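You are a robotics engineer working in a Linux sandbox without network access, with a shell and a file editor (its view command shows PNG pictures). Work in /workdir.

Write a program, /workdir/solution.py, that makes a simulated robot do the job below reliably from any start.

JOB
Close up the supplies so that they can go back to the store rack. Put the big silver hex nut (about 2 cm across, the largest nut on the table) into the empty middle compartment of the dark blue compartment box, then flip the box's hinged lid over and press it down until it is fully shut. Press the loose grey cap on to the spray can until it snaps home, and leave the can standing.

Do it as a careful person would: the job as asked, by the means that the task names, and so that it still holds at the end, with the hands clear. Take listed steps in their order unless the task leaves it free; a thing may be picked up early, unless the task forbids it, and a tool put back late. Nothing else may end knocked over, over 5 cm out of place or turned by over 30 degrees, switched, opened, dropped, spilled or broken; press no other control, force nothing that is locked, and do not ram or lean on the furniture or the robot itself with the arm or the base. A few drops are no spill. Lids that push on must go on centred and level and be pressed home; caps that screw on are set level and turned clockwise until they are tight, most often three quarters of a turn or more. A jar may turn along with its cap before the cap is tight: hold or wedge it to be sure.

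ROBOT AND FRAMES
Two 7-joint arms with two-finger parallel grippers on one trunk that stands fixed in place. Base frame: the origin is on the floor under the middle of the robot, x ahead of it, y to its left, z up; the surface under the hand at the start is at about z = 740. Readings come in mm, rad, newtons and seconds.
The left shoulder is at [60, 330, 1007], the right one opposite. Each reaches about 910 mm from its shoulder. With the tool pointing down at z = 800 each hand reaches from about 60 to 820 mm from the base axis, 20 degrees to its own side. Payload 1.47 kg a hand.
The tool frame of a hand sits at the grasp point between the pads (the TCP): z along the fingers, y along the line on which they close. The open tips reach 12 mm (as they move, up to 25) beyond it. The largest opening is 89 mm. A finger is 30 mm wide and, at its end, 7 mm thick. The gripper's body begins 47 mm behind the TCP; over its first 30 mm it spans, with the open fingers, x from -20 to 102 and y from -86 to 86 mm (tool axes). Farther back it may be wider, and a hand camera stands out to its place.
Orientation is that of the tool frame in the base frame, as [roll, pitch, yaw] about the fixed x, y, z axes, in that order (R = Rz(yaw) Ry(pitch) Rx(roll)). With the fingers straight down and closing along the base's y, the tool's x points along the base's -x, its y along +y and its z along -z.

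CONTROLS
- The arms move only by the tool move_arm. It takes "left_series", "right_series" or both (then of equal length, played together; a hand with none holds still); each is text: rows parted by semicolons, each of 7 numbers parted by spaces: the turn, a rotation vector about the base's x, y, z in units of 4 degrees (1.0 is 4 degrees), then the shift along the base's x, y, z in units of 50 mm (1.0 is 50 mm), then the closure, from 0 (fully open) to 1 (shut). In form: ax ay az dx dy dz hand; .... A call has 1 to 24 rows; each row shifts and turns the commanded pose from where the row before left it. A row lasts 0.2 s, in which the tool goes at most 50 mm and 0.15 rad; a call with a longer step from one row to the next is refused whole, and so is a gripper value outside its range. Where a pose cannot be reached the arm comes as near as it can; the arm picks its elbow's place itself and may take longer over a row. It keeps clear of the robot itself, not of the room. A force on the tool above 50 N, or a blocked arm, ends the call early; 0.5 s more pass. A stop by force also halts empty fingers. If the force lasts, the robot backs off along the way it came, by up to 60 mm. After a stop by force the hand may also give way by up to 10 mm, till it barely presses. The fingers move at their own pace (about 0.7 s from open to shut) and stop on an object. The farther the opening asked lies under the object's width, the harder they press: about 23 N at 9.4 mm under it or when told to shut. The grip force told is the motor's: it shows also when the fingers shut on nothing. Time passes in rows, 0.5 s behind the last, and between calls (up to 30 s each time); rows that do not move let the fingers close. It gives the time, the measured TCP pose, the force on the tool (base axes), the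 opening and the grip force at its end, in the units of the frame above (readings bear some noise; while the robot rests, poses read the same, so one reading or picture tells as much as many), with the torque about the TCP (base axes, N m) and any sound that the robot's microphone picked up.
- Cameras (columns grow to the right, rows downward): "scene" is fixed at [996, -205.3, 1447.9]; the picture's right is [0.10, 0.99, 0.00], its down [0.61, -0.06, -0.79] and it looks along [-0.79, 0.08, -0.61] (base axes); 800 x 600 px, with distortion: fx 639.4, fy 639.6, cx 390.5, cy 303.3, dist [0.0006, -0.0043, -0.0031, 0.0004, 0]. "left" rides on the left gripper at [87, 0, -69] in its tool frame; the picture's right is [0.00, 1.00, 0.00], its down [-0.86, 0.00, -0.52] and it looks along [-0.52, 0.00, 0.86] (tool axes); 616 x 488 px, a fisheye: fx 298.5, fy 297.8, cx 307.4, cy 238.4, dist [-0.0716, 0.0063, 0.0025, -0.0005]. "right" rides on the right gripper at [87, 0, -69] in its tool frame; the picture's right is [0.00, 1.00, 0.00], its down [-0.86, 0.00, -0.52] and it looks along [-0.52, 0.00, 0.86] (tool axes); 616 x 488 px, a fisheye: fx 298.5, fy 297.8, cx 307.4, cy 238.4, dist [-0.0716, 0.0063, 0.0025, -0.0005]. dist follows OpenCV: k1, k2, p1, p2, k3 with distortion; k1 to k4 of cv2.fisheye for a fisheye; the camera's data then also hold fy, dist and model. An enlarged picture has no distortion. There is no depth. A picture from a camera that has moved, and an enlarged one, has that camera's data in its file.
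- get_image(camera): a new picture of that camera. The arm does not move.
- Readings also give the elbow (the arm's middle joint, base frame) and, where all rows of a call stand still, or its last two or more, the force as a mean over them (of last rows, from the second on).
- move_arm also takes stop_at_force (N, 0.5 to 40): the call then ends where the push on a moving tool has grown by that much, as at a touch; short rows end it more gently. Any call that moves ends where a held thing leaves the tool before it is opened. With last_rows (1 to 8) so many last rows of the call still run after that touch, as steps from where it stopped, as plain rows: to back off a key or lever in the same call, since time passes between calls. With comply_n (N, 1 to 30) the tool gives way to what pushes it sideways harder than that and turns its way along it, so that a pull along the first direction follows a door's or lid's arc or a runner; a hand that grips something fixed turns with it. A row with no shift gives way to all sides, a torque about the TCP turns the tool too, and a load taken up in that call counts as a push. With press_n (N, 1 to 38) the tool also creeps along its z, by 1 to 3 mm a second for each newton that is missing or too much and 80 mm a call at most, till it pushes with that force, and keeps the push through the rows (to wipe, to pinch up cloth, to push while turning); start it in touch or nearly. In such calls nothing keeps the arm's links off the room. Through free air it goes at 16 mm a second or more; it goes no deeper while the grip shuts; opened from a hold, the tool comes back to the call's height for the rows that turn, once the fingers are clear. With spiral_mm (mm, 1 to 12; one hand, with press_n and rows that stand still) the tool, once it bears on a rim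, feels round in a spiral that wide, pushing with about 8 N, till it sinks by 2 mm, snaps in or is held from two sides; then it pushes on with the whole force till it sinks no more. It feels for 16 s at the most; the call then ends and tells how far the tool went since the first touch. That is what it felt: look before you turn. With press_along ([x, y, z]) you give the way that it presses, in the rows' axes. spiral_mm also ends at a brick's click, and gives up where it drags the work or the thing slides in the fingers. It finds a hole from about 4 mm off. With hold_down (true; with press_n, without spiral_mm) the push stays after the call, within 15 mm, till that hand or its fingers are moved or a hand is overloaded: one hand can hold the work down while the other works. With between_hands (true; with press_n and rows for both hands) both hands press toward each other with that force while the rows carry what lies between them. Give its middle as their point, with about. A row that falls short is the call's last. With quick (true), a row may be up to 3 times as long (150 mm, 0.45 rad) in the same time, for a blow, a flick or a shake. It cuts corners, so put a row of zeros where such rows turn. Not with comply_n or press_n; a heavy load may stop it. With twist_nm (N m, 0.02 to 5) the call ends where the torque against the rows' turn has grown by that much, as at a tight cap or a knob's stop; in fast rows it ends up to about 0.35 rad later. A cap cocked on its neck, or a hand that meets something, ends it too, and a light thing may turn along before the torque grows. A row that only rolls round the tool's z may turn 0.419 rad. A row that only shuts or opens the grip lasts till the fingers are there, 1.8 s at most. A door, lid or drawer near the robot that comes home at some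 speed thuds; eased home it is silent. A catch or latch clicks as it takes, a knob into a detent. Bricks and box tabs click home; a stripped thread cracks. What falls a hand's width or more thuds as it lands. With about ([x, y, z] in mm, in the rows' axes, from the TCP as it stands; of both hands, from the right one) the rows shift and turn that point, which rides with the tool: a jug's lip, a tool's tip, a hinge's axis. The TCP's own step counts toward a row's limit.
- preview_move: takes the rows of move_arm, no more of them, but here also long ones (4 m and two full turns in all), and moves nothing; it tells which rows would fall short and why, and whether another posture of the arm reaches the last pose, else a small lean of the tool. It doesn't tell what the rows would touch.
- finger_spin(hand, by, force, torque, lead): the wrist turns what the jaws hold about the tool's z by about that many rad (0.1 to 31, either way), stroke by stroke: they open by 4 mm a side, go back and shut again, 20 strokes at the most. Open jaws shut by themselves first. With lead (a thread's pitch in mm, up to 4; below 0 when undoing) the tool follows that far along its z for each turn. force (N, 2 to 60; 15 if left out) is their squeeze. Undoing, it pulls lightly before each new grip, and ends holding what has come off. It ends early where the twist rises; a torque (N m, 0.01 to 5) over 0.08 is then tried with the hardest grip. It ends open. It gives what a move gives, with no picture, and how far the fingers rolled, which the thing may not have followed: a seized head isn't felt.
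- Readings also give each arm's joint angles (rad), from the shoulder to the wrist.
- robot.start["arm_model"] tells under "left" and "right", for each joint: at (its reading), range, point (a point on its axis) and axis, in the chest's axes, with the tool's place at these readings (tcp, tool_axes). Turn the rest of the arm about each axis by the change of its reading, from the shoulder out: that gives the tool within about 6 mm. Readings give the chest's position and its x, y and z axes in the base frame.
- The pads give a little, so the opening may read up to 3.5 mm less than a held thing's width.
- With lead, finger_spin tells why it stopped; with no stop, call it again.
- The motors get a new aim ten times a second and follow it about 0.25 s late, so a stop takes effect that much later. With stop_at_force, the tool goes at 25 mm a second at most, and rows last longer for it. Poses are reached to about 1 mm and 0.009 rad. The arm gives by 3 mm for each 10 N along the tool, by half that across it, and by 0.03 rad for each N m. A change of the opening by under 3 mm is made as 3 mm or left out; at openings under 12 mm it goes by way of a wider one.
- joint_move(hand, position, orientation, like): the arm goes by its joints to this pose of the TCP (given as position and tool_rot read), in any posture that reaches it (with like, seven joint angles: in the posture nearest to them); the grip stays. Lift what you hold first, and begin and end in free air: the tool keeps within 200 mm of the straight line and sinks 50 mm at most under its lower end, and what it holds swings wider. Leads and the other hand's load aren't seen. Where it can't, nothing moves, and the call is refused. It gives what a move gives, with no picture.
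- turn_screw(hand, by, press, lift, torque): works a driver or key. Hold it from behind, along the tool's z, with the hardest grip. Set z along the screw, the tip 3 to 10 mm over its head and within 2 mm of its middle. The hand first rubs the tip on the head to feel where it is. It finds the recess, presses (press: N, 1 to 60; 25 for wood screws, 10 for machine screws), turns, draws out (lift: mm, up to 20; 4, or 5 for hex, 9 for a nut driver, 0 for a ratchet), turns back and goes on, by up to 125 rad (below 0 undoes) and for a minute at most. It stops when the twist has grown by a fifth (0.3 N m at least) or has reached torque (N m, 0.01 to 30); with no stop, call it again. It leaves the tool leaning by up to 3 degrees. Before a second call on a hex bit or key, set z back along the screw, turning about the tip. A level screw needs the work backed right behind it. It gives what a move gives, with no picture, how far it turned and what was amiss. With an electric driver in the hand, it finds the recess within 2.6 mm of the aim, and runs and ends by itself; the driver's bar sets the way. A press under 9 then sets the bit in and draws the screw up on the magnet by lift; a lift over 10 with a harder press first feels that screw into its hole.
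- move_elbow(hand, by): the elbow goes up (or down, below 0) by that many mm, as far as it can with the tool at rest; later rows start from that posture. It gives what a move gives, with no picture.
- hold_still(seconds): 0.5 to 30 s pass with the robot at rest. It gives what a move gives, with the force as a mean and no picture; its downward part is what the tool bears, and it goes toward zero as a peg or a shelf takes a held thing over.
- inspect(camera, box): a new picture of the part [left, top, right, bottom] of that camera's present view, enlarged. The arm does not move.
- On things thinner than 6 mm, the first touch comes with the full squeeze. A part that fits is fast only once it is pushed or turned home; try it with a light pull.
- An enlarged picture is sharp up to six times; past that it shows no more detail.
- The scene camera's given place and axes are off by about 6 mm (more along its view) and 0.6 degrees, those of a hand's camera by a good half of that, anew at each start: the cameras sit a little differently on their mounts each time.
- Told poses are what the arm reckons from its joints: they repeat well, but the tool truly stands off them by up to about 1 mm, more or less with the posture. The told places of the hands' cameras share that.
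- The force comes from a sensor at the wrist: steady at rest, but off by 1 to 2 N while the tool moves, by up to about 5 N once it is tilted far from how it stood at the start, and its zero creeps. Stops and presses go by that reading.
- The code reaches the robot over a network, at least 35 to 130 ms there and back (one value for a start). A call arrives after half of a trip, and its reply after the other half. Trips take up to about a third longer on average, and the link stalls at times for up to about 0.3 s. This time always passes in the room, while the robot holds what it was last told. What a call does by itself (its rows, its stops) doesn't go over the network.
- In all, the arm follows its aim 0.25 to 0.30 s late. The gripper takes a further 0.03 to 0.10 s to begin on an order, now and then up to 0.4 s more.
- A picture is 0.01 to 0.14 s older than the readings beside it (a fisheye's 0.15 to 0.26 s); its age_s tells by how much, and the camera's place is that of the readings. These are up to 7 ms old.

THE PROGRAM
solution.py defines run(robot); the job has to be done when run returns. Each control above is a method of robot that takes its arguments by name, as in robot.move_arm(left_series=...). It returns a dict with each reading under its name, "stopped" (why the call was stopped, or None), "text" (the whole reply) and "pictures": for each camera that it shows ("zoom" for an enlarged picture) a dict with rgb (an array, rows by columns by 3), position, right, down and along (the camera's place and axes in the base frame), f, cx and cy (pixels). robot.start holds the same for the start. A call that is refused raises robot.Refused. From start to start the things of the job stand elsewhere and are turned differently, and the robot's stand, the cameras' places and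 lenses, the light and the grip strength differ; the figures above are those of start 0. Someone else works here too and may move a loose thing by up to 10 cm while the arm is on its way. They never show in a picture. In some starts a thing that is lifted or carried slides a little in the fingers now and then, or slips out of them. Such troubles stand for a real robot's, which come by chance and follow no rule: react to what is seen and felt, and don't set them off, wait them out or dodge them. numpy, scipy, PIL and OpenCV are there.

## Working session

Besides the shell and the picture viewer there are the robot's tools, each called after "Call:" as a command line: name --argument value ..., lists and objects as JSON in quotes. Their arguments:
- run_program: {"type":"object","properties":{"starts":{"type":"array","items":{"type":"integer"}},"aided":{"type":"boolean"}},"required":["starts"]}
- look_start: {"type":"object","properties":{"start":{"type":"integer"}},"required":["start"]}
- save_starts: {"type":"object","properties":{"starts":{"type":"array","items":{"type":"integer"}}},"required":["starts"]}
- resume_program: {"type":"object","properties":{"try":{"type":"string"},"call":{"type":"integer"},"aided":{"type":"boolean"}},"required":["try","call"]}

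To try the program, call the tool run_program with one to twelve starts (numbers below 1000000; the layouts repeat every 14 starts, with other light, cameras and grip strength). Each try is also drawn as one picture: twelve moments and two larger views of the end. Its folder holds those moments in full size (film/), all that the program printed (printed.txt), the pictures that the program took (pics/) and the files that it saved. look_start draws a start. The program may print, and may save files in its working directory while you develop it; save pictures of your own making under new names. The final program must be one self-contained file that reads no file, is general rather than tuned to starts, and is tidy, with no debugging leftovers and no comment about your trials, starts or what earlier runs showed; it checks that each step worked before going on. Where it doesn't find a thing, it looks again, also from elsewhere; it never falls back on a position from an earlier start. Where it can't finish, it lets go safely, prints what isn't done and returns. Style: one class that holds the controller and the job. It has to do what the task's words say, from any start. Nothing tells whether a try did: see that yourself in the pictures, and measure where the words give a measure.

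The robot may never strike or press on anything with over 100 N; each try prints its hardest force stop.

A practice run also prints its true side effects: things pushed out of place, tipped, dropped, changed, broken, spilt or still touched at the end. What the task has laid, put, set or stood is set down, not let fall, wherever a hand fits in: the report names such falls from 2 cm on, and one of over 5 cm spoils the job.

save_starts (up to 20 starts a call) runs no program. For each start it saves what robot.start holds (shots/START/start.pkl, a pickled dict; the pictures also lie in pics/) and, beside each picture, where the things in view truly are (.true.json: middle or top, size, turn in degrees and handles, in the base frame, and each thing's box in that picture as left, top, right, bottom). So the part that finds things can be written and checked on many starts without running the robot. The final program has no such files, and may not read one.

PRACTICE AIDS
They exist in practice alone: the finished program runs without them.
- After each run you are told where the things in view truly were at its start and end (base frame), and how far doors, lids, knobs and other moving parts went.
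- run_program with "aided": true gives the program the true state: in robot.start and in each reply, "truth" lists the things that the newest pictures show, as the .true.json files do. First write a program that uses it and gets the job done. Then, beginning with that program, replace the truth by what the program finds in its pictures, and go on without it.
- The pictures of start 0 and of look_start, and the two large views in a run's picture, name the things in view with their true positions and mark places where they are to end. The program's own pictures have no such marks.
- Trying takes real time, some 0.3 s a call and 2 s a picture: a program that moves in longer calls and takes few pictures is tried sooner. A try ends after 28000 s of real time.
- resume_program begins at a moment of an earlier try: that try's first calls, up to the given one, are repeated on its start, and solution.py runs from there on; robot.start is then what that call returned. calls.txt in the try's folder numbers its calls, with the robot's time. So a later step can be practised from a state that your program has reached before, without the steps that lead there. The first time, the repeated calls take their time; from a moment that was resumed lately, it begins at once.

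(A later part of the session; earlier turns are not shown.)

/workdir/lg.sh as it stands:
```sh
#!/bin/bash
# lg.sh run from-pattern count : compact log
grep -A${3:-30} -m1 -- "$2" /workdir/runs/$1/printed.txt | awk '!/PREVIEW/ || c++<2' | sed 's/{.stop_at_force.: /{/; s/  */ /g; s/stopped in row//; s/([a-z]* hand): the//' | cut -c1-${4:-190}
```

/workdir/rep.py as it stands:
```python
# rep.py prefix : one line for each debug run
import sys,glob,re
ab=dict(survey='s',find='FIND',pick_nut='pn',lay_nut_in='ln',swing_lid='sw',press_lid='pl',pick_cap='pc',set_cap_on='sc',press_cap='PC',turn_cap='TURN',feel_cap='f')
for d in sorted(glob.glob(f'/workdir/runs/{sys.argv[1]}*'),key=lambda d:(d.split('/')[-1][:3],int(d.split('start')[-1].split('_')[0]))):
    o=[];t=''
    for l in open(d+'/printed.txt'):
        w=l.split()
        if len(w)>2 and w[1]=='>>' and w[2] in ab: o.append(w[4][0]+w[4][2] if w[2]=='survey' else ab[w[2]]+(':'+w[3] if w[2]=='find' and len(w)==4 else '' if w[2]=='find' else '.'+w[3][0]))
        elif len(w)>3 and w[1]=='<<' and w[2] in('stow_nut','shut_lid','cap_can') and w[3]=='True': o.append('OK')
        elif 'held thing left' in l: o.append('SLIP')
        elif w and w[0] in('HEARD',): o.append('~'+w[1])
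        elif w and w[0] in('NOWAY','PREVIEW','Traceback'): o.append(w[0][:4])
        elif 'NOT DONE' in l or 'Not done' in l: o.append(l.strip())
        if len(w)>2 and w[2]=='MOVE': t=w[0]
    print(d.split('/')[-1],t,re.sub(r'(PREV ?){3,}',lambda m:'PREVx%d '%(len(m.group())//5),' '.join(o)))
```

Call:
run_program --starts '[17,27,28,29,30,31,32,33,34,35]' --aided true

```text
start 17: the program ran to its end; ended at 272 s after 204 calls; force stops 0; side effects: none; picture: runs/017_start17/film.png
truly, at the start (base frame, mm): nut middle [484.0, 161.0, 744.0], turned 17.0 degrees; parts organiser top [438.0, -467.0, 743.0], turned -130.0 degrees; organiser lid middle [399.0, -435.0, 818.0], turned to 91.8 degrees (shut 0.0, open 92.0); spray can middle [501.0, -30.0, 829.0], turned -65.0 degrees; terminal block middle [411.0, -500.0, 750.0], turned -151.0 degrees; terminal block middle [387.0, -502.0, 750.0], turned -143.0 degrees; terminal block middle [413.0, -518.0, 750.0], turned -137.0 degrees; terminal block middle [381.0, -482.0, 750.0], turned -139.0 degrees; terminal block middle [434.0, -521.0, 750.0], turned -120.0 degrees; parts organiser middle [438.0, -467.0, 753.0], turned -130.0 degrees; terminal block middle [455.0, -435.0, 748.0], turned -131.0 degrees; terminal block middle [481.0, -444.0, 750.0], turned -132.0 degrees; terminal block middle [476.0, -425.0, 750.0], turned -120.0 degrees; terminal block middle [457.0, -405.0, 748.0], turned -159.0 degrees; terminal block middle [504.0, -443.0, 750.0], turned -105.0 degrees; sensor mount plate middle [575.0, -460.0, 746.0], turned -96.0 degrees
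truly, at the end (base frame, mm): parts organiser top [440.0, -468.0, 743.0], turned -130.0 degrees; organiser lid middle [441.0, -468.0, 768.0], turned to -0.0 degrees (shut 0.0, open 92.0); spray can middle [501.0, -30.0, 829.0], turned -65.0 degrees; parts organiser middle [440.0, -468.0, 753.0], turned -130.0 degrees; rotary tool middle [555.0, 498.0, 761.0], turned -86.0 degrees; sanding drum middle [562.0, 403.0, 761.0], turned to 0.0 degrees (shut 0.0, open 360.0); plastic offcut middle [538.0, -379.0, 746.0], turned 151.0 degrees; sensor mount plate middle [575.0, -460.0, 746.0], turned -96.0 degrees
truly, parts that move: organiser lid turns from 0 (shut) to 92 (open) degrees: 91.8 at the start, -0 to 91.8 on the way, -0 at the end; rotary tool switch slides from 0 (shut) to 8 (open) mm: 0 at the start, 0 to 0 on the way, 0 at the end; sanding drum turns from 0 (shut) to 360 (open) degrees: 0 at the start, 0 to 0 on the way, 0 at the end; tape lock slides from 0 (shut) to 6 (open) mm: 0 at the start, 0 to 0 on the way, 0 at the end; glue gun switch slides from 0 (shut) to 8 (open) mm: 0 at the start, 0 to 0 on the way, 0 at the end; glue gun trigger slides from 0 (shut) to 8 (open) mm: -0 at the start, -0 to -0 on the way, -0 at the end

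start 27: the program ran to its end; ended at 183 s after 134 calls; force stops 0; side effects: none; picture: runs/017_start27/film.png
truly, at the start (base frame, mm): nut middle [330.0, -6.0, 744.0], turned -2.0 degrees; parts organiser top [354.0, -341.0, 743.0], turned 171.0 degrees; organiser lid middle [362.0, -291.0, 818.0], turned to 91.8 degrees (shut 0.0, open 92.0); spray can middle [230.0, 148.0, 829.0], turned -169.0 degrees; terminal block middle [408.0, -386.0, 750.0], turned -165.0 degrees; terminal block middle [410.0, -352.0, 750.0], turned -180.0 degrees; terminal block middle [395.0, -367.0, 750.0], turned 168.0 degrees; terminal block middle [417.0, -325.0, 748.0], turned 141.0 degrees; plastic offcut middle [488.0, -379.0, 746.0], turned 151.0 degrees; terminal block middle [391.0, -340.0, 748.0], turned 170.0 degrees; parts organiser middle [354.0, -341.0, 753.0], turned 171.0 degrees; glue gun switch middle [552.0, -235.0, 773.0], slid to 0.0 (shut 0.0, open 8.0); sensor mount plate middle [525.0, -460.0, 746.0], turned -96.0 degrees; terminal block middle [312.0, -334.0, 750.0], turned 149.0 degrees; terminal block middle [306.0, -365.0, 750.0], turned -179.0 degrees; terminal block middle [298.0, -346.0, 750.0], turned 164.0 degrees
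truly, at the end (base frame, mm): parts organiser top [354.0, -341.0, 743.0], turned 171.0 degrees; organiser lid middle [354.0, -342.0, 768.0], turned to -0.0 degrees (shut 0.0, open 92.0); spray can middle [230.0, 148.0, 829.0], turned -169.0 degrees; lid middle [230.0, 148.0, 913.0], turned -120.0 degrees; parts organiser middle [354.0, -341.0, 753.0], turned 171.0 degrees; rotary tool switch middle [505.0, 502.0, 786.0], slid to 0.0 (shut 0.0, open 8.0); sanding drum middle [512.0, 403.0, 761.0], turned to 0.0 degrees (shut 0.0, open 360.0); rotary tool middle [505.0, 498.0, 761.0], turned -86.0 degrees; plastic offcut middle [488.0, -379.0, 746.0], turned 151.0 degrees; wire offcut middle [487.0, -519.0, 741.0], turned -8.0 degrees; sensor mount plate middle [525.0, -460.0, 746.0], turned -96.0 degrees; marker pen middle [500.0, 295.0, 749.0], turned -20.0 degrees; wire offcut middle [512.0, -550.0, 741.0], turned -32.0 degrees; plastic offcut middle [545.0, 336.0, 746.0], turned 84.0 degrees; wire offcut middle [484.0, -633.0, 741.0], turned 78.0 degrees
truly, parts that move: organiser lid turns from 0 (shut) to 92 (open) degrees: 91.8 at the start, -0 to 91.8 on the way, -0 at the end; glue gun switch slides from 0 (shut) to 8 (open) mm: 0 at the start, 0 to 0 on the way, 0 at the end; sanding drum turns from 0 (shut) to 360 (open) degrees: 0 at the start, 0 to 0 on the way, 0 at the end; rotary tool switch slides from 0 (shut) to 8 (open) mm: 0 at the start, 0 to 0 on the way, 0 at the end; glue gun trigger slides from 0 (shut) to 8 (open) mm: -0 at the start, -0 to -0 on the way, -0 at the end; tape lock slides from 0 (shut) to 6 (open) mm: 0 at the start, 0 to 0 on the way, 0 at the end

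start 28: the program ran to its end; ended at 174 s after 129 calls; force stops 0; side effects: none; picture: runs/017_start28/film.png
truly, at the start (base frame, mm): nut middle [437.0, 23.0, 744.0], turned 77.0 degrees; parts organiser top [305.0, -382.0, 743.0], turned -131.0 degrees; organiser lid middle [267.0, -349.0, 818.0], turned to 91.8 degrees (shut 0.0, open 92.0); spray can middle [272.0, -27.0, 829.0], turned 90.0 degrees; terminal block middle [372.0, -360.0, 750.0], turned -107.0 degrees; terminal block middle [349.0, -360.0, 750.0], turned -133.0 degrees; terminal block middle [344.0, -341.0, 750.0], turned -121.0 degrees; terminal block middle [323.0, -350.0, 748.0], turned -132.0 degrees; parts organiser middle [305.0, -382.0, 753.0], turned -131.0 degrees; terminal block middle [300.0, -435.0, 750.0], turned -121.0 degrees; terminal block middle [325.0, -320.0, 748.0], turned -161.0 degrees; terminal block middle [277.0, -414.0, 750.0], turned -152.0 degrees; terminal block middle [279.0, -432.0, 750.0], turned -138.0 degrees; terminal block middle [253.0, -416.0, 750.0], turned -144.0 degrees; terminal block middle [248.0, -396.0, 750.0], turned -140.0 degrees; plastic offcut middle [488.0, -379.0, 746.0], turned 151.0 degrees
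truly, at the end (base frame, mm): parts organiser top [305.0, -382.0, 743.0], turned -131.0 degrees; organiser lid middle [306.0, -382.0, 768.0], turned to -0.0 degrees (shut 0.0, open 92.0); spray can middle [272.0, -27.0, 829.0], turned 90.0 degrees; parts organiser middle [305.0, -382.0, 753.0], turned -131.0 degrees; rotary tool switch middle [505.0, 502.0, 786.0], slid to 0.0 (shut 0.0, open 8.0); sanding drum middle [512.0, 403.0, 761.0], turned to 0.0 degrees (shut 0.0, open 360.0); rotary tool middle [505.0, 498.0, 761.0], turned -86.0 degrees; plastic offcut middle [488.0, -379.0, 746.0], turned 151.0 degrees; wire offcut middle [487.0, -519.0, 741.0], turned -8.0 degrees; sensor mount plate middle [525.0, -460.0, 746.0], turned -96.0 degrees; marker pen middle [500.0, 295.0, 749.0], turned -20.0 degrees; wire offcut middle [512.0, -550.0, 741.0], turned -32.0 degrees; plastic offcut middle [545.0, 336.0, 746.0], turned 84.0 degrees; wire offcut middle [484.0, -633.0, 741.0], turned 78.0 degrees
truly, parts that move: organiser lid turns from 0 (shut) to 92 (open) degrees: 91.8 at the start, -0 to 91.8 on the way, -0 at the end; rotary tool switch slides from 0 (shut) to 8 (open) mm: 0 at the start, 0 to 0 on the way, 0 at the end; tape hook slides from 0 (shut) to 58 (open) mm: -0 at the start, -0 to -0 on the way, -0 at the end; sanding drum turns from 0 (shut) to 360 (open) degrees: 0 at the start, 0 to 0 on the way, 0 at the end; glue gun switch slides from 0 (shut) to 8 (open) mm: 0 at the start, 0 to 0 on the way, 0 at the end; glue gun trigger slides from 0 (shut) to 8 (open) mm: -0 at the start, -0 to -0 on the way, -0 at the end; tape lock slides from 0 (shut) to 6 (open) mm: 0 at the start, 0 to 0 on the way, 0 at the end

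start 29: the program ran to its end; ended at 204 s after 164 calls; force stops 0; side effects: none; picture: runs/017_start29/film.png
truly, at the start (base frame, mm): nut middle [491.0, -86.0, 744.0], turned -124.0 degrees; parts organiser top [307.0, -351.0, 743.0], turned -60.0 degrees; organiser lid middle [264.0, -376.0, 818.0], turned to 90.8 degrees (shut 0.0, open 92.0); spray can middle [313.0, 182.0, 829.0], turned -50.0 degrees; lid middle [430.0, 280.0, 766.0], turned -90.0 degrees; terminal block middle [319.0, -300.0, 748.0], turned -81.0 degrees; terminal block middle [305.0, -285.0, 750.0], turned -25.0 degrees; terminal block middle [356.0, -371.0, 750.0], turned -42.0 degrees; terminal block middle [276.0, -297.0, 750.0], turned -47.0 degrees; parts organiser middle [307.0, -351.0, 753.0], turned -60.0 degrees; terminal block middle [271.0, -323.0, 750.0], turned -57.0 degrees; terminal block middle [327.0, -390.0, 750.0], turned -79.0 degrees; terminal block middle [358.0, -393.0, 748.0], turned -64.0 degrees; terminal block middle [249.0, -315.0, 750.0], turned -76.0 degrees; terminal block middle [326.0, -412.0, 750.0], turned -70.0 degrees; terminal block middle [300.0, -404.0, 750.0], turned -56.0 degrees
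truly, at the end (base frame, mm): parts organiser top [308.0, -351.0, 743.0], turned -60.0 degrees; organiser lid middle [308.0, -351.0, 768.0], turned to -0.0 degrees (shut 0.0, open 92.0); spray can middle [313.0, 182.0, 829.0], turned -50.0 degrees; lid middle [313.0, 182.0, 913.0], turned -120.0 degrees; parts organiser middle [308.0, -351.0, 753.0], turned -60.0 degrees; sanding drum middle [562.0, 453.0, 761.0], turned to 0.0 degrees (shut 0.0, open 360.0); wire offcut middle [537.0, -469.0, 741.0], turned -8.0 degrees; rotary tool middle [555.0, 548.0, 761.0], turned -86.0 degrees; marker pen middle [550.0, 345.0, 749.0], turned -20.0 degrees; plastic offcut middle [538.0, -329.0, 746.0], turned 151.0 degrees; wire offcut middle [562.0, -500.0, 741.0], turned -32.0 degrees; sensor mount plate middle [575.0, -410.0, 746.0], turned -96.0 degrees
truly, parts that move: organiser lid turns from 0 (shut) to 92 (open) degrees: 90.8 at the start, -0 to 90.8 on the way, -0 at the end; rotary tool switch slides from 0 (shut) to 8 (open) mm: 0 at the start, 0 to 0 on the way, 0 at the end; sanding drum turns from 0 (shut) to 360 (open) degrees: 0 at the start, 0 to 0 on the way, 0 at the end; glue gun switch slides from 0 (shut) to 8 (open) mm: 0 at the start, 0 to 0 on the way, 0 at the end; glue gun trigger slides from 0 (shut) to 8 (open) mm: -0 at the start, -0 to -0 on the way, -0 at the end; tape lock slides from 0 (shut) to 6 (open) mm: 0 at the start, 0 to 0 on the way, 0 at the end

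start 30: the program ran to its end; ended at 162 s after 128 calls; force stops 0; side effects: none; picture: runs/017_start30/film.png
truly, at the start (base frame, mm): nut middle [494.0, -217.0, 744.0], turned -3.0 degrees; parts organiser top [335.0, -331.0, 743.0], turned 131.0 degrees; organiser lid middle [373.0, -298.0, 818.0], turned to 91.2 degrees (shut 0.0, open 92.0); spray can middle [306.0, 152.0, 829.0], turned -120.0 degrees; terminal block middle [376.0, -377.0, 750.0], turned 146.0 degrees; terminal block middle [395.0, -341.0, 751.0], turned -137.0 degrees; terminal block middle [376.0, -353.0, 750.0], turned 134.0 degrees; terminal block middle [349.0, -399.0, 750.0], turned 159.0 degrees; terminal block middle [357.0, -370.0, 748.0], turned 124.0 degrees; parts organiser middle [335.0, -331.0, 753.0], turned 131.0 degrees; wire offcut middle [537.0, -469.0, 741.0], turned -8.0 degrees; plastic offcut middle [538.0, -329.0, 746.0], turned 151.0 degrees; sensor mount plate middle [575.0, -410.0, 746.0], turned -96.0 degrees; terminal block middle [330.0, -275.0, 750.0], turned 131.0 degrees; terminal block middle [305.0, -295.0, 750.0], turned 110.0 degrees; terminal block middle [283.0, -321.0, 750.0], turned 141.0 degrees
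truly, at the end (base frame, mm): parts organiser top [336.0, -331.0, 743.0], turned 131.0 degrees; organiser lid middle [336.0, -332.0, 768.0], turned to -0.0 degrees (shut 0.0, open 92.0); spray can middle [306.0, 152.0, 829.0], turned -120.0 degrees; lid middle [306.0, 152.0, 914.0], turned -120.0 degrees; parts organiser middle [336.0, -331.0, 753.0], turned 131.0 degrees; rotary tool switch middle [555.0, 552.0, 786.0], slid to 0.0 (shut 0.0, open 8.0); sanding drum middle [562.0, 453.0, 761.0], turned to 0.0 degrees (shut 0.0, open 360.0); wire offcut middle [537.0, -469.0, 741.0], turned -8.0 degrees; rotary tool middle [555.0, 548.0, 761.0], turned -86.0 degrees; marker pen middle [550.0, 345.0, 749.0], turned -20.0 degrees; plastic offcut middle [538.0, -329.0, 746.0], turned 151.0 degrees; wire offcut middle [562.0, -500.0, 741.0], turned -32.0 degrees; sensor mount plate middle [575.0, -410.0, 746.0], turned -96.0 degrees
truly, parts that move: organiser lid turns from 0 (shut) to 92 (open) degrees: 91.2 at the start, -0 to 91.2 on the way, -0 at the end; glue gun switch slides from 0 (shut) to 8 (open) mm: 0 at the start, 0 to 0 on the way, 0 at the end; rotary tool switch slides from 0 (shut) to 8 (open) mm: 0 at the start, 0 to 0 on the way, 0 at the end; sanding drum turns from 0 (shut) to 360 (open) degrees: 0 at the start, 0 to 0 on the way, 0 at the end; glue gun trigger slides from 0 (shut) to 8 (open) mm: -0 at the start, -0 to -0 on the way, -0 at the end; tape lock slides from 0 (shut) to 6 (open) mm: 0 at the start, 0 to 0 on the way, 0 at the end

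start 31: the program ran to its end; ended at 219 s after 167 calls; force stops 0; side effects: none; picture: runs/017_start31/film.png
truly, at the start (base frame, mm): nut middle [484.0, 161.0, 744.0], turned 17.0 degrees; parts organiser top [438.0, -467.0, 743.0], turned -130.0 degrees; organiser lid middle [399.0, -435.0, 818.0], turned to 91.8 degrees (shut 0.0, open 92.0); spray can middle [501.0, -30.0, 829.0], turned -65.0 degrees; terminal block middle [457.0, -404.0, 748.0], turned -159.0 degrees; terminal block middle [476.0, -425.0, 750.0], turned -120.0 degrees; terminal block middle [456.0, -435.0, 748.0], turned -131.0 degrees; terminal block middle [481.0, -444.0, 750.0], turned -132.0 degrees; parts organiser middle [438.0, -467.0, 753.0], turned -130.0 degrees; terminal block middle [504.0, -443.0, 750.0], turned -105.0 degrees; terminal block middle [411.0, -500.0, 750.0], turned -151.0 degrees; terminal block middle [387.0, -502.0, 750.0], turned -143.0 degrees; terminal block middle [413.0, -518.0, 750.0], turned -137.0 degrees; terminal block middle [434.0, -520.0, 750.0], turned -120.0 degrees; plastic offcut middle [538.0, -379.0, 746.0], turned 151.0 degrees; sensor mount plate middle [575.0, -460.0, 746.0], turned -96.0 degrees
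truly, at the end (base frame, mm): parts organiser top [439.0, -467.0, 743.0], turned -130.0 degrees; organiser lid middle [440.0, -467.0, 768.0], turned to -0.0 degrees (shut 0.0, open 92.0); spray can middle [501.0, -30.0, 829.0], turned -65.0 degrees; parts organiser middle [439.0, -467.0, 753.0], turned -130.0 degrees; rotary tool switch middle [555.0, 502.0, 786.0], slid to 0.0 (shut 0.0, open 8.0); rotary tool middle [555.0, 498.0, 761.0], turned -86.0 degrees; sanding drum middle [562.0, 403.0, 761.0], turned to 0.0 degrees (shut 0.0, open 360.0); plastic offcut middle [538.0, -379.0, 746.0], turned 151.0 degrees; wire offcut middle [537.0, -519.0, 741.0], turned -8.0 degrees; sensor mount plate middle [575.0, -460.0, 746.0], turned -96.0 degrees
truly, parts that move: organiser lid turns from 0 (shut) to 92 (open) degrees: 91.8 at the start, -0 to 91.8 on the way, -0 at the end; rotary tool switch slides from 0 (shut) to 8 (open) mm: 0 at the start, 0 to 0 on the way, 0 at the end; sanding drum turns from 0 (shut) to 360 (open) degrees: 0 at the start, 0 to 0 on the way, 0 at the end; tape lock slides from 0 (shut) to 6 (open) mm: 0 at the start, 0 to 0 on the way, 0 at the end; glue gun switch slides from 0 (shut) to 8 (open) mm: 0 at the start, 0 to 0 on the way, 0 at the end; glue gun trigger slides from 0 (shut) to 8 (open) mm: -0 at the start, -0 to -0 on the way, -0 at the end

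start 32: the program ran to its end; ended at 194 s after 157 calls; force stops 0; side effects: none; picture: runs/017_start32/film.png
truly, at the start (base frame, mm): nut middle [486.0, -93.0, 744.0], turned 117.0 degrees; parts organiser top [392.0, -127.0, 743.0], turned 93.0 degrees; organiser lid middle [442.0, -124.0, 818.0], turned to 91.8 degrees (shut 0.0, open 92.0); spray can middle [291.0, 325.0, 829.0], turned 44.0 degrees; lid middle [430.0, 280.0, 766.0], turned -90.0 degrees; terminal block middle [389.0, -84.0, 750.0], turned 72.0 degrees; terminal block middle [358.0, -86.0, 750.0], turned 103.0 degrees; terminal block middle [375.0, -73.0, 750.0], turned 86.0 degrees; terminal block middle [405.0, -66.0, 750.0], turned 81.0 degrees; terminal block middle [423.0, -77.0, 750.0], turned 84.0 degrees; parts organiser middle [392.0, -127.0, 753.0], turned 93.0 degrees; terminal block middle [376.0, -173.0, 750.0], turned 91.0 degrees; terminal block middle [401.0, -163.0, 748.0], turned 92.0 degrees; terminal block middle [393.0, -184.0, 750.0], turned 103.0 degrees; terminal block middle [360.0, -190.0, 750.0], turned 118.0 degrees; terminal block middle [421.0, -186.0, 748.0], turned 64.0 degrees
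truly, at the end (base frame, mm): parts organiser top [393.0, -126.0, 743.0], turned 93.0 degrees; organiser lid middle [392.0, -126.0, 768.0], turned to -0.0 degrees (shut 0.0, open 92.0); spray can middle [290.0, 325.0, 829.0], turned 44.0 degrees; lid middle [290.0, 325.0, 913.0], turned -90.0 degrees; rotary tool switch middle [555.0, 552.0, 786.0], slid to 0.0 (shut 0.0, open 8.0); wire offcut middle [532.0, 460.0, 741.0], turned -36.0 degrees; sanding drum middle [562.0, 453.0, 761.0], turned to 0.0 degrees (shut 0.0, open 360.0); wire offcut middle [537.0, -469.0, 741.0], turned -8.0 degrees; rotary tool middle [555.0, 548.0, 761.0], turned -86.0 degrees; marker pen middle [550.0, 345.0, 749.0], turned -20.0 degrees; plastic offcut middle [538.0, -329.0, 746.0], turned 151.0 degrees; wire offcut middle [562.0, -500.0, 741.0], turned -32.0 degrees; sensor mount plate middle [575.0, -410.0, 746.0], turned -96.0 degrees
truly, parts that move: organiser lid turns from 0 (shut) to 92 (open) degrees: 91.8 at the start, -0 to 91.8 on the way, -0 at the end; rotary tool switch slides from 0 (shut) to 8 (open) mm: 0 at the start, 0 to 0 on the way, 0 at the end; glue gun trigger slides from 0 (shut) to 8 (open) mm: -0 at the start, -0 to -0 on the way, -0 at the end; glue gun switch slides from 0 (shut) to 8 (open) mm: 0 at the start, 0 to 0 on the way, 0 at the end; sanding drum turns from 0 (shut) to 360 (open) degrees: 0 at the start, 0 to 0 on the way, 0 at the end; tape lock slides from 0 (shut) to 6 (open) mm: 0 at the start, 0 to 0 on the way, 0 at the end

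start 33: the program ran to its end; ended at 177 s after 138 calls; force stops 0; side effects: none; picture: runs/017_start33/film.png
truly, at the start (base frame, mm): nut middle [370.0, -179.0, 744.0], turned 124.0 degrees; parts organiser top [430.0, -91.0, 743.0], turned -164.0 degrees; organiser lid middle [416.0, -42.0, 818.0], turned to 91.8 degrees (shut 0.0, open 92.0); spray can middle [555.0, 115.0, 829.0], turned 126.0 degrees; terminal block middle [397.0, -133.0, 750.0], turned -154.0 degrees; terminal block middle [381.0, -119.0, 750.0], turned -171.0 degrees; terminal block middle [389.0, -103.0, 750.0], turned 174.0 degrees; terminal block middle [368.0, -91.0, 750.0], turned -177.0 degrees; terminal block middle [375.0, -71.0, 750.0], turned -173.0 degrees; parts organiser middle [430.0, -91.0, 753.0], turned -164.0 degrees; lid middle [480.0, 230.0, 766.0], turned -90.0 degrees; terminal block middle [478.0, -97.0, 750.0], turned -167.0 degrees; terminal block middle [463.0, -74.0, 748.0], turned -165.0 degrees; terminal block middle [498.0, -109.0, 750.0], turned -140.0 degrees; terminal block middle [485.0, -78.0, 750.0], turned -155.0 degrees; terminal block middle [481.0, -50.0, 748.0], turned 166.0 degrees
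truly, at the end (base frame, mm): parts organiser top [432.0, -90.0, 743.0], turned -164.0 degrees; organiser lid middle [432.0, -91.0, 768.0], turned to -0.0 degrees (shut 0.0, open 92.0); spray can middle [555.0, 115.0, 829.0], turned 126.0 degrees; rotary tool switch middle [605.0, 502.0, 786.0], slid to 0.0 (shut 0.0, open 8.0)
truly, parts that move: organiser lid turns from 0 (shut) to 92 (open) degrees: 91.8 at the start, -0 to 91.8 on the way, -0 at the end; glue gun switch slides from 0 (shut) to 8 (open) mm: 0 at the start, 0 to 0 on the way, 0 at the end; rotary tool switch slides from 0 (shut) to 8 (open) mm: 0 at the start, 0 to 0 on the way, 0 at the end; sanding drum turns from 0 (shut) to 360 (open) degrees: 0 at the start, 0 to 0 on the way, 0 at the end; tape lock slides from 0 (shut) to 6 (open) mm: 0 at the start, 0 to 0 on the way, 0 at the end

start 34: the program ran to its end; ended at 183 s after 130 calls; force stops 0; side effects: none; picture: runs/017_start34/film.png
truly, at the start (base frame, mm): nut middle [328.0, 115.0, 744.0], turned -151.0 degrees; parts organiser top [450.0, -273.0, 743.0], turned -89.0 degrees; organiser lid middle [400.0, -274.0, 818.0], turned to 91.8 degrees (shut 0.0, open 92.0); spray can middle [500.0, 35.0, 829.0], turned 167.0 degrees; terminal block middle [417.0, -322.0, 750.0], turned -98.0 degrees; terminal block middle [423.0, -214.0, 748.0], turned -118.0 degrees; terminal block middle [442.0, -237.0, 748.0], turned -90.0 degrees; terminal block middle [435.0, -333.0, 750.0], turned -101.0 degrees; parts organiser middle [450.0, -273.0, 753.0], turned -89.0 degrees; terminal block middle [451.0, -316.0, 750.0], turned -110.0 degrees; terminal block middle [451.0, -216.0, 750.0], turned -79.0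 degrees; terminal block middle [467.0, -228.0, 750.0], turned -91.0 degrees; terminal block middle [465.0, -327.0, 750.0], turned -96.0 degrees; terminal block middle [482.0, -316.0, 750.0], turned -79.0 degrees; terminal block middle [484.0, -212.0, 750.0], turned -64.0 degrees; lid middle [480.0, 230.0, 766.0], turned -90.0 degrees
truly, at the end (base frame, mm): parts organiser top [451.0, -273.0, 743.0], turned -89.0 degrees; organiser lid middle [452.0, -273.0, 768.0], turned to -0.0 degrees (shut 0.0, open 92.0); spray can middle [499.0, 35.0, 829.0], turned 167.0 degrees; parts organiser middle [451.0, -273.0, 753.0], turned -89.0 degrees; rotary tool switch middle [605.0, 502.0, 786.0], slid to 0.0 (shut 0.0, open 8.0)
truly, parts that move: organiser lid turns from 0 (shut) to 92 (open) degrees: 91.8 at the start, -0 to 91.8 on the way, -0 at the end; rotary tool switch slides from 0 (shut) to 8 (open) mm: 0 at the start, 0 to 0 on the way, 0 at the end; sanding drum turns from 0 (shut) to 360 (open) degrees: 0 at the start, 0 to 0 on the way, 0 at the end; glue gun switch slides from 0 (shut) to 8 (open) mm: 0 at the start, 0 to 0 on the way, 0 at the end; glue gun trigger slides from 0 (shut) to 8 (open) mm: -0 at the start, -0 to -0 on the way, -0 at the end; tape lock slides from 0 (shut) to 6 (open) mm: 0 at the start, 0 to 0 on the way, 0 at the end

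start 35: the program ran to its end; ended at 211 s after 153 calls; force stops 0; side effects: none; picture: runs/017_start35/film.png
truly, at the start (base frame, mm): nut middle [256.0, -60.0, 744.0], turned -57.0 degrees; parts organiser top [346.0, -70.0, 743.0], turned 124.0 degrees; organiser lid middle [388.0, -42.0, 818.0], turned to 91.8 degrees (shut 0.0, open 92.0); spray can middle [396.0, 80.0, 829.0], turned 173.0 degrees; lid middle [380.0, 230.0, 766.0], turned -90.0 degrees; glue gun switch middle [552.0, -235.0, 773.0], slid to 0.0 (shut 0.0, open 8.0); terminal block middle [376.0, -118.0, 750.0], turned 133.0 degrees; terminal block middle [350.0, -140.0, 750.0], turned 148.0 degrees; terminal block middle [401.0, -106.0, 748.0], turned 94.0 degrees; terminal block middle [356.0, -118.0, 750.0], turned 121.0 degrees; terminal block middle [372.0, -96.0, 748.0], turned 123.0 degrees; marker pen middle [500.0, 295.0, 749.0], turned -20.0 degrees; glue gun trigger middle [568.0, -218.0, 755.0], slid to -0.0 (shut 0.0, open 8.0); cordless glue gun middle [564.0, -219.0, 754.0], turned -129.0 degrees; parts organiser middle [346.0, -70.0, 753.0], turned 124.0 degrees; hook-and-loop roll middle [574.0, -140.0, 747.0], turned -90.0 degrees
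truly, at the end (base frame, mm): parts organiser top [347.0, -69.0, 743.0], turned 124.0 degrees; organiser lid middle [347.0, -69.0, 768.0], turned to -0.0 degrees (shut 0.0, open 92.0); spray can middle [396.0, 79.0, 829.0], turned 173.0 degrees; rotary tool switch middle [505.0, 502.0, 786.0], slid to 0.0 (shut 0.0, open 8.0); sanding drum middle [512.0, 403.0, 761.0], turned to 0.0 degrees (shut 0.0, open 360.0); rotary tool middle [505.0, 498.0, 761.0], turned -86.0 degrees; plastic offcut middle [488.0, -379.0, 746.0], turned 151.0 degrees; wire offcut middle [487.0, -519.0, 741.0], turned -8.0 degrees; lid middle [396.0, 79.0, 913.0], turned -105.0 degrees; sensor mount plate middle [525.0, -460.0, 746.0], turned -96.0 degrees; marker pen middle [500.0, 295.0, 749.0], turned -20.0 degrees; wire offcut middle [512.0, -550.0, 741.0], turned -32.0 degrees; plastic offcut middle [545.0, 336.0, 746.0], turned 84.0 degrees
truly, parts that move: organiser lid turns from 0 (shut) to 92 (open) degrees: 91.8 at the start, -0 to 91.8 on the way, -0 at the end; glue gun switch slides from 0 (shut) to 8 (open) mm: 0 at the start, 0 to 0 on the way, 0 at the end; glue gun trigger slides from 0 (shut) to 8 (open) mm: -0 at the start, -0 to -0 on the way, -0 at the end; sanding drum turns from 0 (shut) to 360 (open) degrees: 0 at the start, 0 to 0 on the way, 0 at the end; rotary tool switch slides from 0 (shut) to 8 (open) mm: 0 at the start, 0 to 0 on the way, 0 at the end; tape lock slides from 0 (shut) to 6 (open) mm: 0 at the start, 0 to 0 on the way, 0 at the end
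```

```bash
cd /workdir && python3 rep.py 017; for d in runs/017_*; do echo $d; grep -E "LOC .* nut" $d/printed.txt | tail -1 | sed 's/  */ /g' | cut -c1-160;  grep -E "LOC .* cap" $d/printed.txt | tail -1 | sed 's/  */ /g'| cut -c1-160; done
```

```text
017_start17 272.4 FIND bx nt pn.r cn bx nt FIND:nut pn.r cn ln.r ~thud SLIP bx nt FIND:nut pn.r cn ln.r bx nt OK bx sw.r bx pl.r bx OK cn cp pc.l sc.l PC.l f.l ~snap OK
017_start27 183.3 FIND bx nt pn.r ln.r bx nt OK bx sw.r bx pl.r ~thud bx OK cn cp pc.l sc.l PC.l f.l ~snap OK
017_start28 174.2 FIND bx nt pn.r ln.r bx nt OK bx sw.r bx pl.r ~thud bx OK cn cp pc.l sc.l PC.l f.l ~snap OK
017_start29 204.0 FIND bx nt pn.r nt FIND:nut bx nt pn.r cn ln.r bx nt OK bx sw.r bx pl.r ~thud bx OK cn cp pc.l sc.l PC.l f.l ~snap OK
017_start30 162.2 FIND bx nt pn.r ln.r bx nt OK bx sw.r bx pl.r ~thud bx OK cn cp pc.l sc.l ~snap PC.l f.l OK
017_start31 219.4 FIND bx nt pn.r cn nt FIND:nut bx nt pn.r ln.r bx nt OK bx sw.r bx pl.r ~thud bx OK cn cp pc.l sc.l ~snap PC.l f.l OK
017_start32 194.0 FIND bx nt pn.r bx nt FIND:nut pn.r ln.r bx nt OK bx sw.r bx pl.r ~thud bx OK cn cp pc.l sc.l PC.l f.l ~snap OK
017_start33 177.3 FIND bx nt pn.r ln.r bx cn nt OK bx cn sw.r bx pl.r bx OK cn cp pc.l sc.l PC.l f.l ~snap OK
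017_start34 183.2 FIND bx nt pn.r ln.r bx nt OK bx sw.r bx pl.r bx OK cn cp pc.l sc.l ~snap PC.l f.l OK
017_start35 210.7 FIND bx nt pn.r ln.r bx cn nt OK bx cn sw.r bx pl.r ~thud bx OK cn cp pc.l bx sc.l PC.l f.l ~snap OK
runs/017_start17
175.9 LOC 45 right nut r 30 [ 446.23 -473.04 744. 0.89] score 0.93 TRUE (445.0, -474.0, 748.0, -1.22, 0)
268.8 LOC 58 left cap r 12 [501.04 -28.94 912.5 0. 0.08] score 0.70 TRUE (501.0, -30.0, 913.0, -1.83, 0)
runs/017_start27
 81.4 LOC 23 right nut r 30 [ 353.98 -348.98 744. -0.16] score 0.93 TRUE (353.0, -349.0, 748.0, 0.89, 0)
180.3 LOC 36 left cap r 12 [231.26 147.96 912.5 0. -0.02] score 0.93 TRUE (230.0, 148.0, 913.0, -2.09, 0)
runs/017_start28
 76.8 LOC 21 right nut r 30 [ 313.25 -388.14 744. 0.85] score 0.91 TRUE (313.0, -388.0, 748.0, -0.19, 0)
170.7 LOC 34 left cap r 12 [272.11 -26.4 912.5 0. -0.01] score 0.78 TRUE (272.0, -27.0, 913.0, -2.27, 0)
runs/017_start29
108.0 LOC 33 right nut r 30 [ 315.74 -345.41 744. 1.01] score 0.86 TRUE (316.0, -347.0, 748.0, -2.11, 0)
201.5 LOC 46 left cap r 12 [313.35 182.55 912.5 0. -0.03] score 0.73 TRUE (313.0, 182.0, 913.0, -2.09, 0)
runs/017_start30
 69.0 LOC 21 right nut r 30 [ 330.34 -336.99 744. 0.2 ] score 0.94 TRUE (329.0, -337.0, 748.0, 0.19, 0)
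158.9 LOC 34 left cap r 12 [307.08 152.32 912.5 0. 0.04] score 0.68 TRUE (306.0, 152.0, 914.0, -2.09, 0)
runs/017_start31
127.0 LOC 35 right nut r 30 [ 445.17 -470.86 744. -0.18] score 0.88 TRUE (445.0, -471.0, 748.0, -2.29, 0)
215.7 LOC 48 left cap r 12 [501.23 -29.46 912.5 0. 0.04] score 0.65 TRUE (501.0, -30.0, 914.0, -1.83, 0)
runs/017_start32
 99.8 LOC 31 right nut r 30 [ 380.44 -128.34 744. 0.56] score 0.92 TRUE (381.0, -126.0, 748.0, 0.56, 0)
192.2 LOC 44 left cap r 12 [289.67 326.11 912.5 0. 0.02] score 0.93 TRUE (290.0, 325.0, 913.0, -1.57, 0)
runs/017_start33
 67.9 LOC 21 right nut r 30 [441.04 -98.69 744. 0.27] score 0.94 TRUE (440.0, -97.0, 748.0, 1.33, 0)
171.8 LOC 35 left cap r 12 [554.97 115.21 912.5 0. 0.04] score 0.78 TRUE (555.0, 115.0, 913.0, -1.82, 0)
runs/017_start34
 82.1 LOC 22 right nut r 30 [ 458.41 -272.15 744. 0.54] score 0.90 TRUE (459.0, -272.0, 748.0, 2.64, 0)
179.0 LOC 35 left cap r 12 [499.51 35.94 912.5 0. 0.02] score 0.82 TRUE (500.0, 36.0, 914.0, -1.82, 0)
runs/017_start35
 87.4 LOC 25 right nut r 30 [336.26 -63.66 744. 0.21] score 0.92 TRUE (335.0, -66.0, 748.0, 0.21, 0)
206.8 LOC 40 left cap r 12 [396.64 79.51 912.5 0. -0.03] score 0.91 TRUE (396.0, 79.0, 913.0, -1.83, 0)
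```

```bash
cd /workdir && ./lg.sh 017_start30 ">> set_cap_on" 28 200; echo; ./lg.sh 017_start32 ">> pick_nut" 14 200
```

```text
131.8 >> set_cap_on left
CHOSE [306.3 152.34 928.5 -2.62 0. 0. ] cost 0.0 clear 100.0
135.8 l MOVE [ 306.3 152.34 1005.5 -2.62 0. 0. ] err [ 0.2 -0.24 -0.4 0. ] F [-0.1, -0.1, -0.4] gap 65.6 27.9 
INHAND [-0.26 -0. 16.34] tilt 0.003 (array([ 0.43, 0.34, 16.2 ]), 0)
138.4 l MOVE [306.11 152.23 972.84 -2.62 -0. 0. ] err [-0.11 -0.53 -0.34 0. ] F [-0.2, 0.0, -0.2] gap 65.6 27.4 
INHAND [-0.43 0. 16.34] tilt 0.002 (array([ 0.54, -0.65, 15.6 ]), 0)
139.5 LOC 32 left can r 12 [307.03 152.66] score 0.65 TRUE (306.0, 152.0, 829.0, -2.09, 0)
143.7 l MOVE [306.11 152.23 914.84 -2.62 -0. 0. ] err [ 0.79 -0.33 14.86 0. ] {3} F [-0.7, 0.9, 0.5] gap 65.6 27.2 STOP  15  force on the tool changed by as much as was asked; the commanded pose now l
145.4 l MOVE [306.9 151.9 929.7 -2.61 -0. -0. ] err [-0.1 0.1 -0.1 -0. ] {'press_n': 4} F [-0.3, 0.8, 3.8] gap 65.6 27.8 
HEARD snap
146.4 l MOVE [306.9 151.9 929.7 -2.61 -0. -0. ] err [-0.3 0. -1.8 -0. ] F [-0.2, 0.2, 0.0] gap 88.4 0.0 
147.9 l MOVE [306.6 151.9 997.9 -2.61 -0. 0. ] err [-0.4 0.2 -0.2 -0. ] F [-0.2, 0.2, -0.2] gap 88.4 0.0 
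147.9 << set_cap_on True
149.0 LOC 33 left cap r 12 [307.12 152.23 912.5 0. 0.02] score 0.72 TRUE (306.0, 152.0, 914.0, -2.09, 0)
149.0 >> press_cap left
149.0 >> feel_cap left
CHOSE [307.12 152.23 962.26 -2.61 0. 0. ] cost 0.0 clear 19.0
150.5 l MOVE [306.6 151.9 997.9 -2.61 -0. 0. ] err [-0.5 0.2 -0.6 -0. ] F [-0.2, 0.3, -0.2] gap 0.0 21.2 
151.5 l MOVE [307.12 152.23 985. -2.61 0. 0. ] err [-0.22 -0.63 -0.4 0. ] F [-0.3, 0.1, 0.1] gap 0.0 21.3 
152.2 l MOVE [307.12 152.23 980.26 -2.61 0. 0. ] err [-0.22 -0.33 -0.76 0. ] {5} F [-0.3, 0.3, -0.1] gap 0.0 21.0 
154.2 l MOVE [307.12 152.23 950.26 -2.61 0. 0. ] err [-0.42 -0.13 13.84 0. ] {3} F [-0.4, 0.2, 0.3] gap 0.0 22.1 STOP  7  force on the tool changed by as much as was asked; the commanded pose now li
154.2 << feel_cap True
156.0 l MOVE [306.7 152.1 964.1 -2.61 -0. 0. ] err [ 1.3 -1.2 -0.2 -0. ] {'press_n': 10} F [-2.1, 1.5, 10.6] gap 0.0 23.0 
157.1 l MOVE [ 308. 150.9 1008.9 -2.61 -0.01 -0.01] err [-1.2 0.8 -4.9 0. ] F [-0.2, 0.1, -0.1] gap 0.0 21.2 
157.9 l MOVE [ 308. 150.9 1008.9 -2.61 -0.01 -0.01] err [-0.3 0.3 -0.4 0. ] F [-0.2, 0.1, -0.2] gap 0.0 21.2 
157.9 << press_cap True
158.9 LOC 34 left cap r 12 [307.08 152.32 912.5 0. 0.04] score 0.68 TRUE (306.0, 152.0, 914.0, -2.09, 0)
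158.9 << cap_can True
162.2 l MOVE [ 300. 440. 1100. -1.56 0. 0. ] err [ 0.8 -0.7 -0.3 0. ] F [-0.2, 0.1, 0.0] gap 0.0 21.3 

 26.6 >> pick_nut right
CHOSE [491.04 -94.52 768.48 -0.05 0.01 0.2 ] cost 4.0 clear 7.7
 32.8 r MOVE [491.04 -94.52 920. -0.05 0.01 0.2 ] err [-0.04 1.12 0.4 -0. ] F [0.4, -0.1, 0.1] gap 27.6 0.2 
 37.6 r MOVE [491.04 -94.52 818.48 -0.05 0.01 0.2 ] err [0.06 0.92 0.12 0. ] {5} F [-0.2, -0.1, 0.3] gap 27.6 0.0 
 38.7 LOC 19 right nut r 12 [483.82 -94.23 740. 1. ] score 0.90 TRUE (486.0, -93.0, 744.0, 2.04, 0)
 41.7 r MOVE [488.78 -94.47 768.48 -0.05 0.01 0.2 ] err [0.02 0.67 0.62 0. ] {5} F [-0.2, -0.2, 0.0] gap 27.6 0.1 
 42.9 r MOVE [488.78 -94.47 768.48 -0.05 0.01 0.2 ] err [0.02 0.77 0.52 0. ] F [-0.1, -0.1, 0.3] gap 0.0 22.5 
 44.1 r MOVE [488.78 -94.47 768.48 -0.05 0.01 0.2 ] err [0.02 0.77 0.52 0. ] F [-0.1, -0.3, 0.3] gap 28.0 0.0 
 44.1 << stow_nut False
 44.1 >> stow_nut right
 44.1 >> survey right box
 46.7 r MOVE [ 326.41 -142.42 1005. 0.21 0. 0. ] err [-0.31 0.72 0.4 0. ] F [-0.4, -0.3, 0.2] gap 28.0 0.0 
 47.8 LOC 20 right box r 30 [ 390.25 -128.45 1.63 1.6 ] score 0.88 TRUE (392.0, -127.0, 753.0, 1.62, 0)
 47.8 << survey [ 390.25 -128.45 1.63 1.6 ]
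 47.8 >> survey right nut
```

```bash
cd /workdir && ./lg.sh 017_start28 ">> set_cap_on" 28 200; echo; ./lg.sh 017_start17 ">> lay_nut_in" 10 200
```

```text
139.1 >> set_cap_on left
CHOSE [271.59 -26.49 928.5 -3.14 0. 0. ] cost 0.0 clear 100.0
144.1 l MOVE [ 271.59 -26.49 1005.5 -3.14 0. 0. ] err [-0.09 -1.81 -0.4 -0. ] F [-0.2, 0.6, -0.2] gap 65.6 19.9 
144.9 l MOVE [ 271.59 -26.49 1005.5 -3.14 0. 0. ] err [ 0.51 0.79 -0.9 -0. ] F [0.0, 0.0, 0.0] gap 65.6 20.7 
INHAND [-1.47 -0. 15.11] tilt 0.015 (array([-0.73, -0.29, 14.7 ]), 1)
147.5 l MOVE [270.35 -26.49 971.63 -3.14 -0. 0.01] err [ 0.75 0.49 -0.33 0. ] F [-0.3, 0.2, 0.1] gap 65.6 20.5 
INHAND [-1.15 0. 15.83] tilt 0.011 (array([-1.11, -0.09, 15.19]), 0)
148.6 LOC 32 left can r 12 [272.27 -26.25] score 0.66 TRUE (272.0, -27.0, 829.0, 1.57, 0)
152.8 l MOVE [270.35 -26.49 914.34 -3.14 -0. 0.01] err [ 0.65 0.09 14.96 -0. ] {3} F [0.1, -0.1, 0.7] gap 65.6 20.3 STOP  15  force on the tool changed by as much as was asked; the commanded pose now 
154.6 l MOVE [271. -26.4 929.3 -3.14 -0. 0.01] err [-0.1 0. -0.1 0. ] {'press_n': 4} F [0.3, -0.1, 3.8] gap 65.6 20.2 
155.9 l MOVE [271. -26.4 929.3 -3.14 -0. 0.01] err [-0.5 0.7 -2.5 -0. ] F [0.0, 0.2, 0.1] gap 88.7 0.1 
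157.3 l MOVE [270.5 -25.7 996.8 -3.14 0. 0.01] err [-0.2 0. 0.4 0. ] F [0.1, 0.4, 0.1] gap 88.7 0.0 
157.3 << set_cap_on True
158.4 LOC 33 left cap r 12 [272.21 -25.94 912.5 0. -0.01] score 0.80 TRUE (272.0, -27.0, 914.0, -2.27, 0)
158.4 >> press_cap left
158.4 >> feel_cap left
CHOSE [272.21 -25.94 962.26 -3.14 0. 0. ] cost 0.0 clear 19.0
160.0 l MOVE [270.5 -25.7 996.8 -3.14 0. 0.01] err [-0.3 -0.2 0.2 0. ] F [0.1, 0.3, 0.0] gap 0.0 15.8 
161.1 l MOVE [272.21 -25.94 985. -3.14 0. 0. ] err [-0.01 -0.06 0.3 0. ] F [-0.3, 0.3, 0.5] gap 0.0 15.7 
161.9 l MOVE [272.21 -25.94 980.26 -3.14 0. 0. ] err [ 0.19 -0.26 0.24 0. ] {5} F [0.0, 0.3, 0.1] gap 0.0 15.9 
163.9 l MOVE [272.21 -25.94 950.26 -3.14 0. 0. ] err [ 0.59 -0.26 13.94 0. ] {3} F [0.1, 0.3, 0.6] gap 0.0 14.5 STOP  7  force on the tool changed by as much as was asked; the commanded pose now li
163.9 << feel_cap True
165.7 l MOVE [272.8 -26.2 964.2 -3.14 -0. 0. ] err [ 0.4 -1.4 -0.7 -0. ] {'press_n': 10} F [-1.0, 1.0, 9.8] gap 0.0 15.1 
HEARD snap
167.6 l MOVE [273.2 -27.6 963.5 -3.14 -0.01 0. ] err [ 0. -0.3 -0.5 0. ] {'press_n': 15} F [-1.0, 3.0, 15.0] gap 0.0 15.2 
168.8 l MOVE [ 273.2 -27.6 1008.5 -3.14 -0.01 0. ] err [-1. 1.5 -9.7 0. ] F [0.0, 0.0, 0.0] gap 0.0 15.5 
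169.6 l MOVE [ 273.2 -27.6 1008.5 -3.14 -0.01 0. ] err [0.7 0.5 0.3 0. ] F [0.0, 0.1, 0.1] gap 0.0 16.3 
169.6 << press_cap True
170.7 LOC 34 left cap r 12 [272.11 -26.4 912.5 0. -0.01] score 0.78 TRUE (272.0, -27.0, 913.0, -2.27, 0)

 96.2 >> lay_nut_in right
CHOSE [ 448.36 -473.85 770.68 -2.27 0.1 0.12] cost 0.0 clear 6.9
HEARD thud
101.7 r MOVE [ 448.36 -473.85 985. -2.27 0.1 0.12] err [-47.86 428.45 -0.5 1.16] F [-0.1, 0.2, -0.1] gap 0.0 22.2 STOP  24  held thing left the tool; the commanded pose is now the measured one
101.7 << lay_nut_in False
101.7 << stow_nut False
101.7 >> stow_nut right
101.7 >> survey right box
105.4 r MOVE [ 460.07 -402.52 1005. -1.89 0. 0. ] err [0.63 0.42 0.1 0. ] F [0.4, -0.2, -0.3] gap 0.0 22.6 
106.5 LOC 32 right box r 30 [ 439.16 -466.39 4.02 1.6 ] score 0.86 TRUE (438.0, -467.0, 753.0, -2.27, 0)
106.5 << survey [ 439.16 -466.39 4.02 1.6 ]
```

```bash
cd /workdir && for d in runs/01[2-7]_*; do echo -n "$d: "; grep -A1 -E "HEARD.*(snap|pop)" $d/printed.txt | grep -v "^--" | sed 's/  */ /g' | sed -E 's/.*err \[[^]]*\]//' | tr '\n' ' ' | cut -c1-150; echo; done | grep HEARD | sed 's/runs.//; s/HEARD//g'
```

```text
013_start1:  snap  {'press_n': 15} F [-2.8, 1.8, 14.4] gap 0.0 22.0  
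013_start10:  snap  {'press_n': 15} F [-2.0, 2.4, 14.9] gap 0.0 22.3  
013_start11:  snap  {'press_n': 15} F [-2.3, 1.3, 14.4] gap 0.0 22.0  
013_start13:  snap  {'press_n': 15} F [-1.9, 2.3, 14.7] gap 0.0 22.1  
013_start14:  snap  {'press_n': 15} F [-1.5, 2.2, 14.8] gap 0.0 21.5  
013_start3:  snap  {'press_n': 15} F [-2.4, 2.3, 14.9] gap 0.0 22.0  
013_start5:  snap  {'press_n': 15} F [-2.5, 1.6, 14.6] gap 0.0 21.8  
013_start8:  snap  F [0.2, 0.2, 0.3] gap 88.7 0.1  
013_start9:  snap  {'press_n': 15} F [-1.9, 1.8, 15.1] gap 0.0 18.5  
014_start11:  snap  F [-0.2, 0.0, 0.4] gap 88.8 0.0  
014_start15:  snap  {'press_n': 15} F [-2.3, 1.6, 14.7] gap 0.0 22.0  
014_start16:  snap  {'press_n': 15} F [-1.6, 3.1, 14.4] gap 0.0 21.5  
014_start17:  snap  F [-0.2, 0.4, 0.1] gap 88.8 0.0  
014_start18:  snap  {'press_n': 10} F [-2.1, 0.2, 10.2] gap 0.0 22.1  
014_start19:  snap  {'press_n': 15} F [-3.1, 1.5, 15.3] gap 0.0 19.9  
014_start20:  snap  {'press_n': 15} F [-2.1, 2.2, 14.5] gap 0.0 22.4  
014_start21:  snap  {'press_n': 15} F [-1.7, 1.7, 15.3] gap 0.0 21.7  
014_start6:  snap  {'press_n': 15} F [-2.6, 1.8, 15.7] gap 0.0 22.4  
016_start10:  snap  {'press_n': 15} F [-2.3, 1.8, 15.4] gap 0.0 21.6  
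016_start3:  snap  F [-0.1, 0.6, 0.0] gap 88.9 0.0  
016_start9:  snap  {'press_n': 15} F [-1.7, 1.8, 14.8] gap 0.0 17.7  
017_start17:  snap  {'press_n': 15} F [-2.7, 2.1, 14.7] gap 0.0 21.7  
017_start27:  snap  {'press_n': 15} F [-1.7, 2.2, 14.1] gap 0.0 16.7  
017_start28:  snap  {'press_n': 15} F [-1.0, 3.0, 15.0] gap 0.0 15.2  
017_start29:  snap  {'press_n': 15} F [-2.0, 1.2, 14.4] gap 0.0 21.5  
017_start30:  snap  F [-0.2, 0.2, 0.0] gap 88.4 0.0  
017_start31:  snap  F [0.1, 0.0, 0.1] gap 89.0 0.0  
017_start32:  snap  {'press_n': 15} F [-2.7, 0.9, 14.7] gap 0.0 21.5  
017_start33:  snap  {'press_n': 15} F [-2.8, 1.0, 14.6] gap 0.0 22.2  
017_start34:  snap  F [0.0, 0.0, -0.2] gap 88.4 0.0  
017_start35:  snap  {'press_n': 15} F [-2.4, 1.2, 14.5] gap 0.0 19.0  
```

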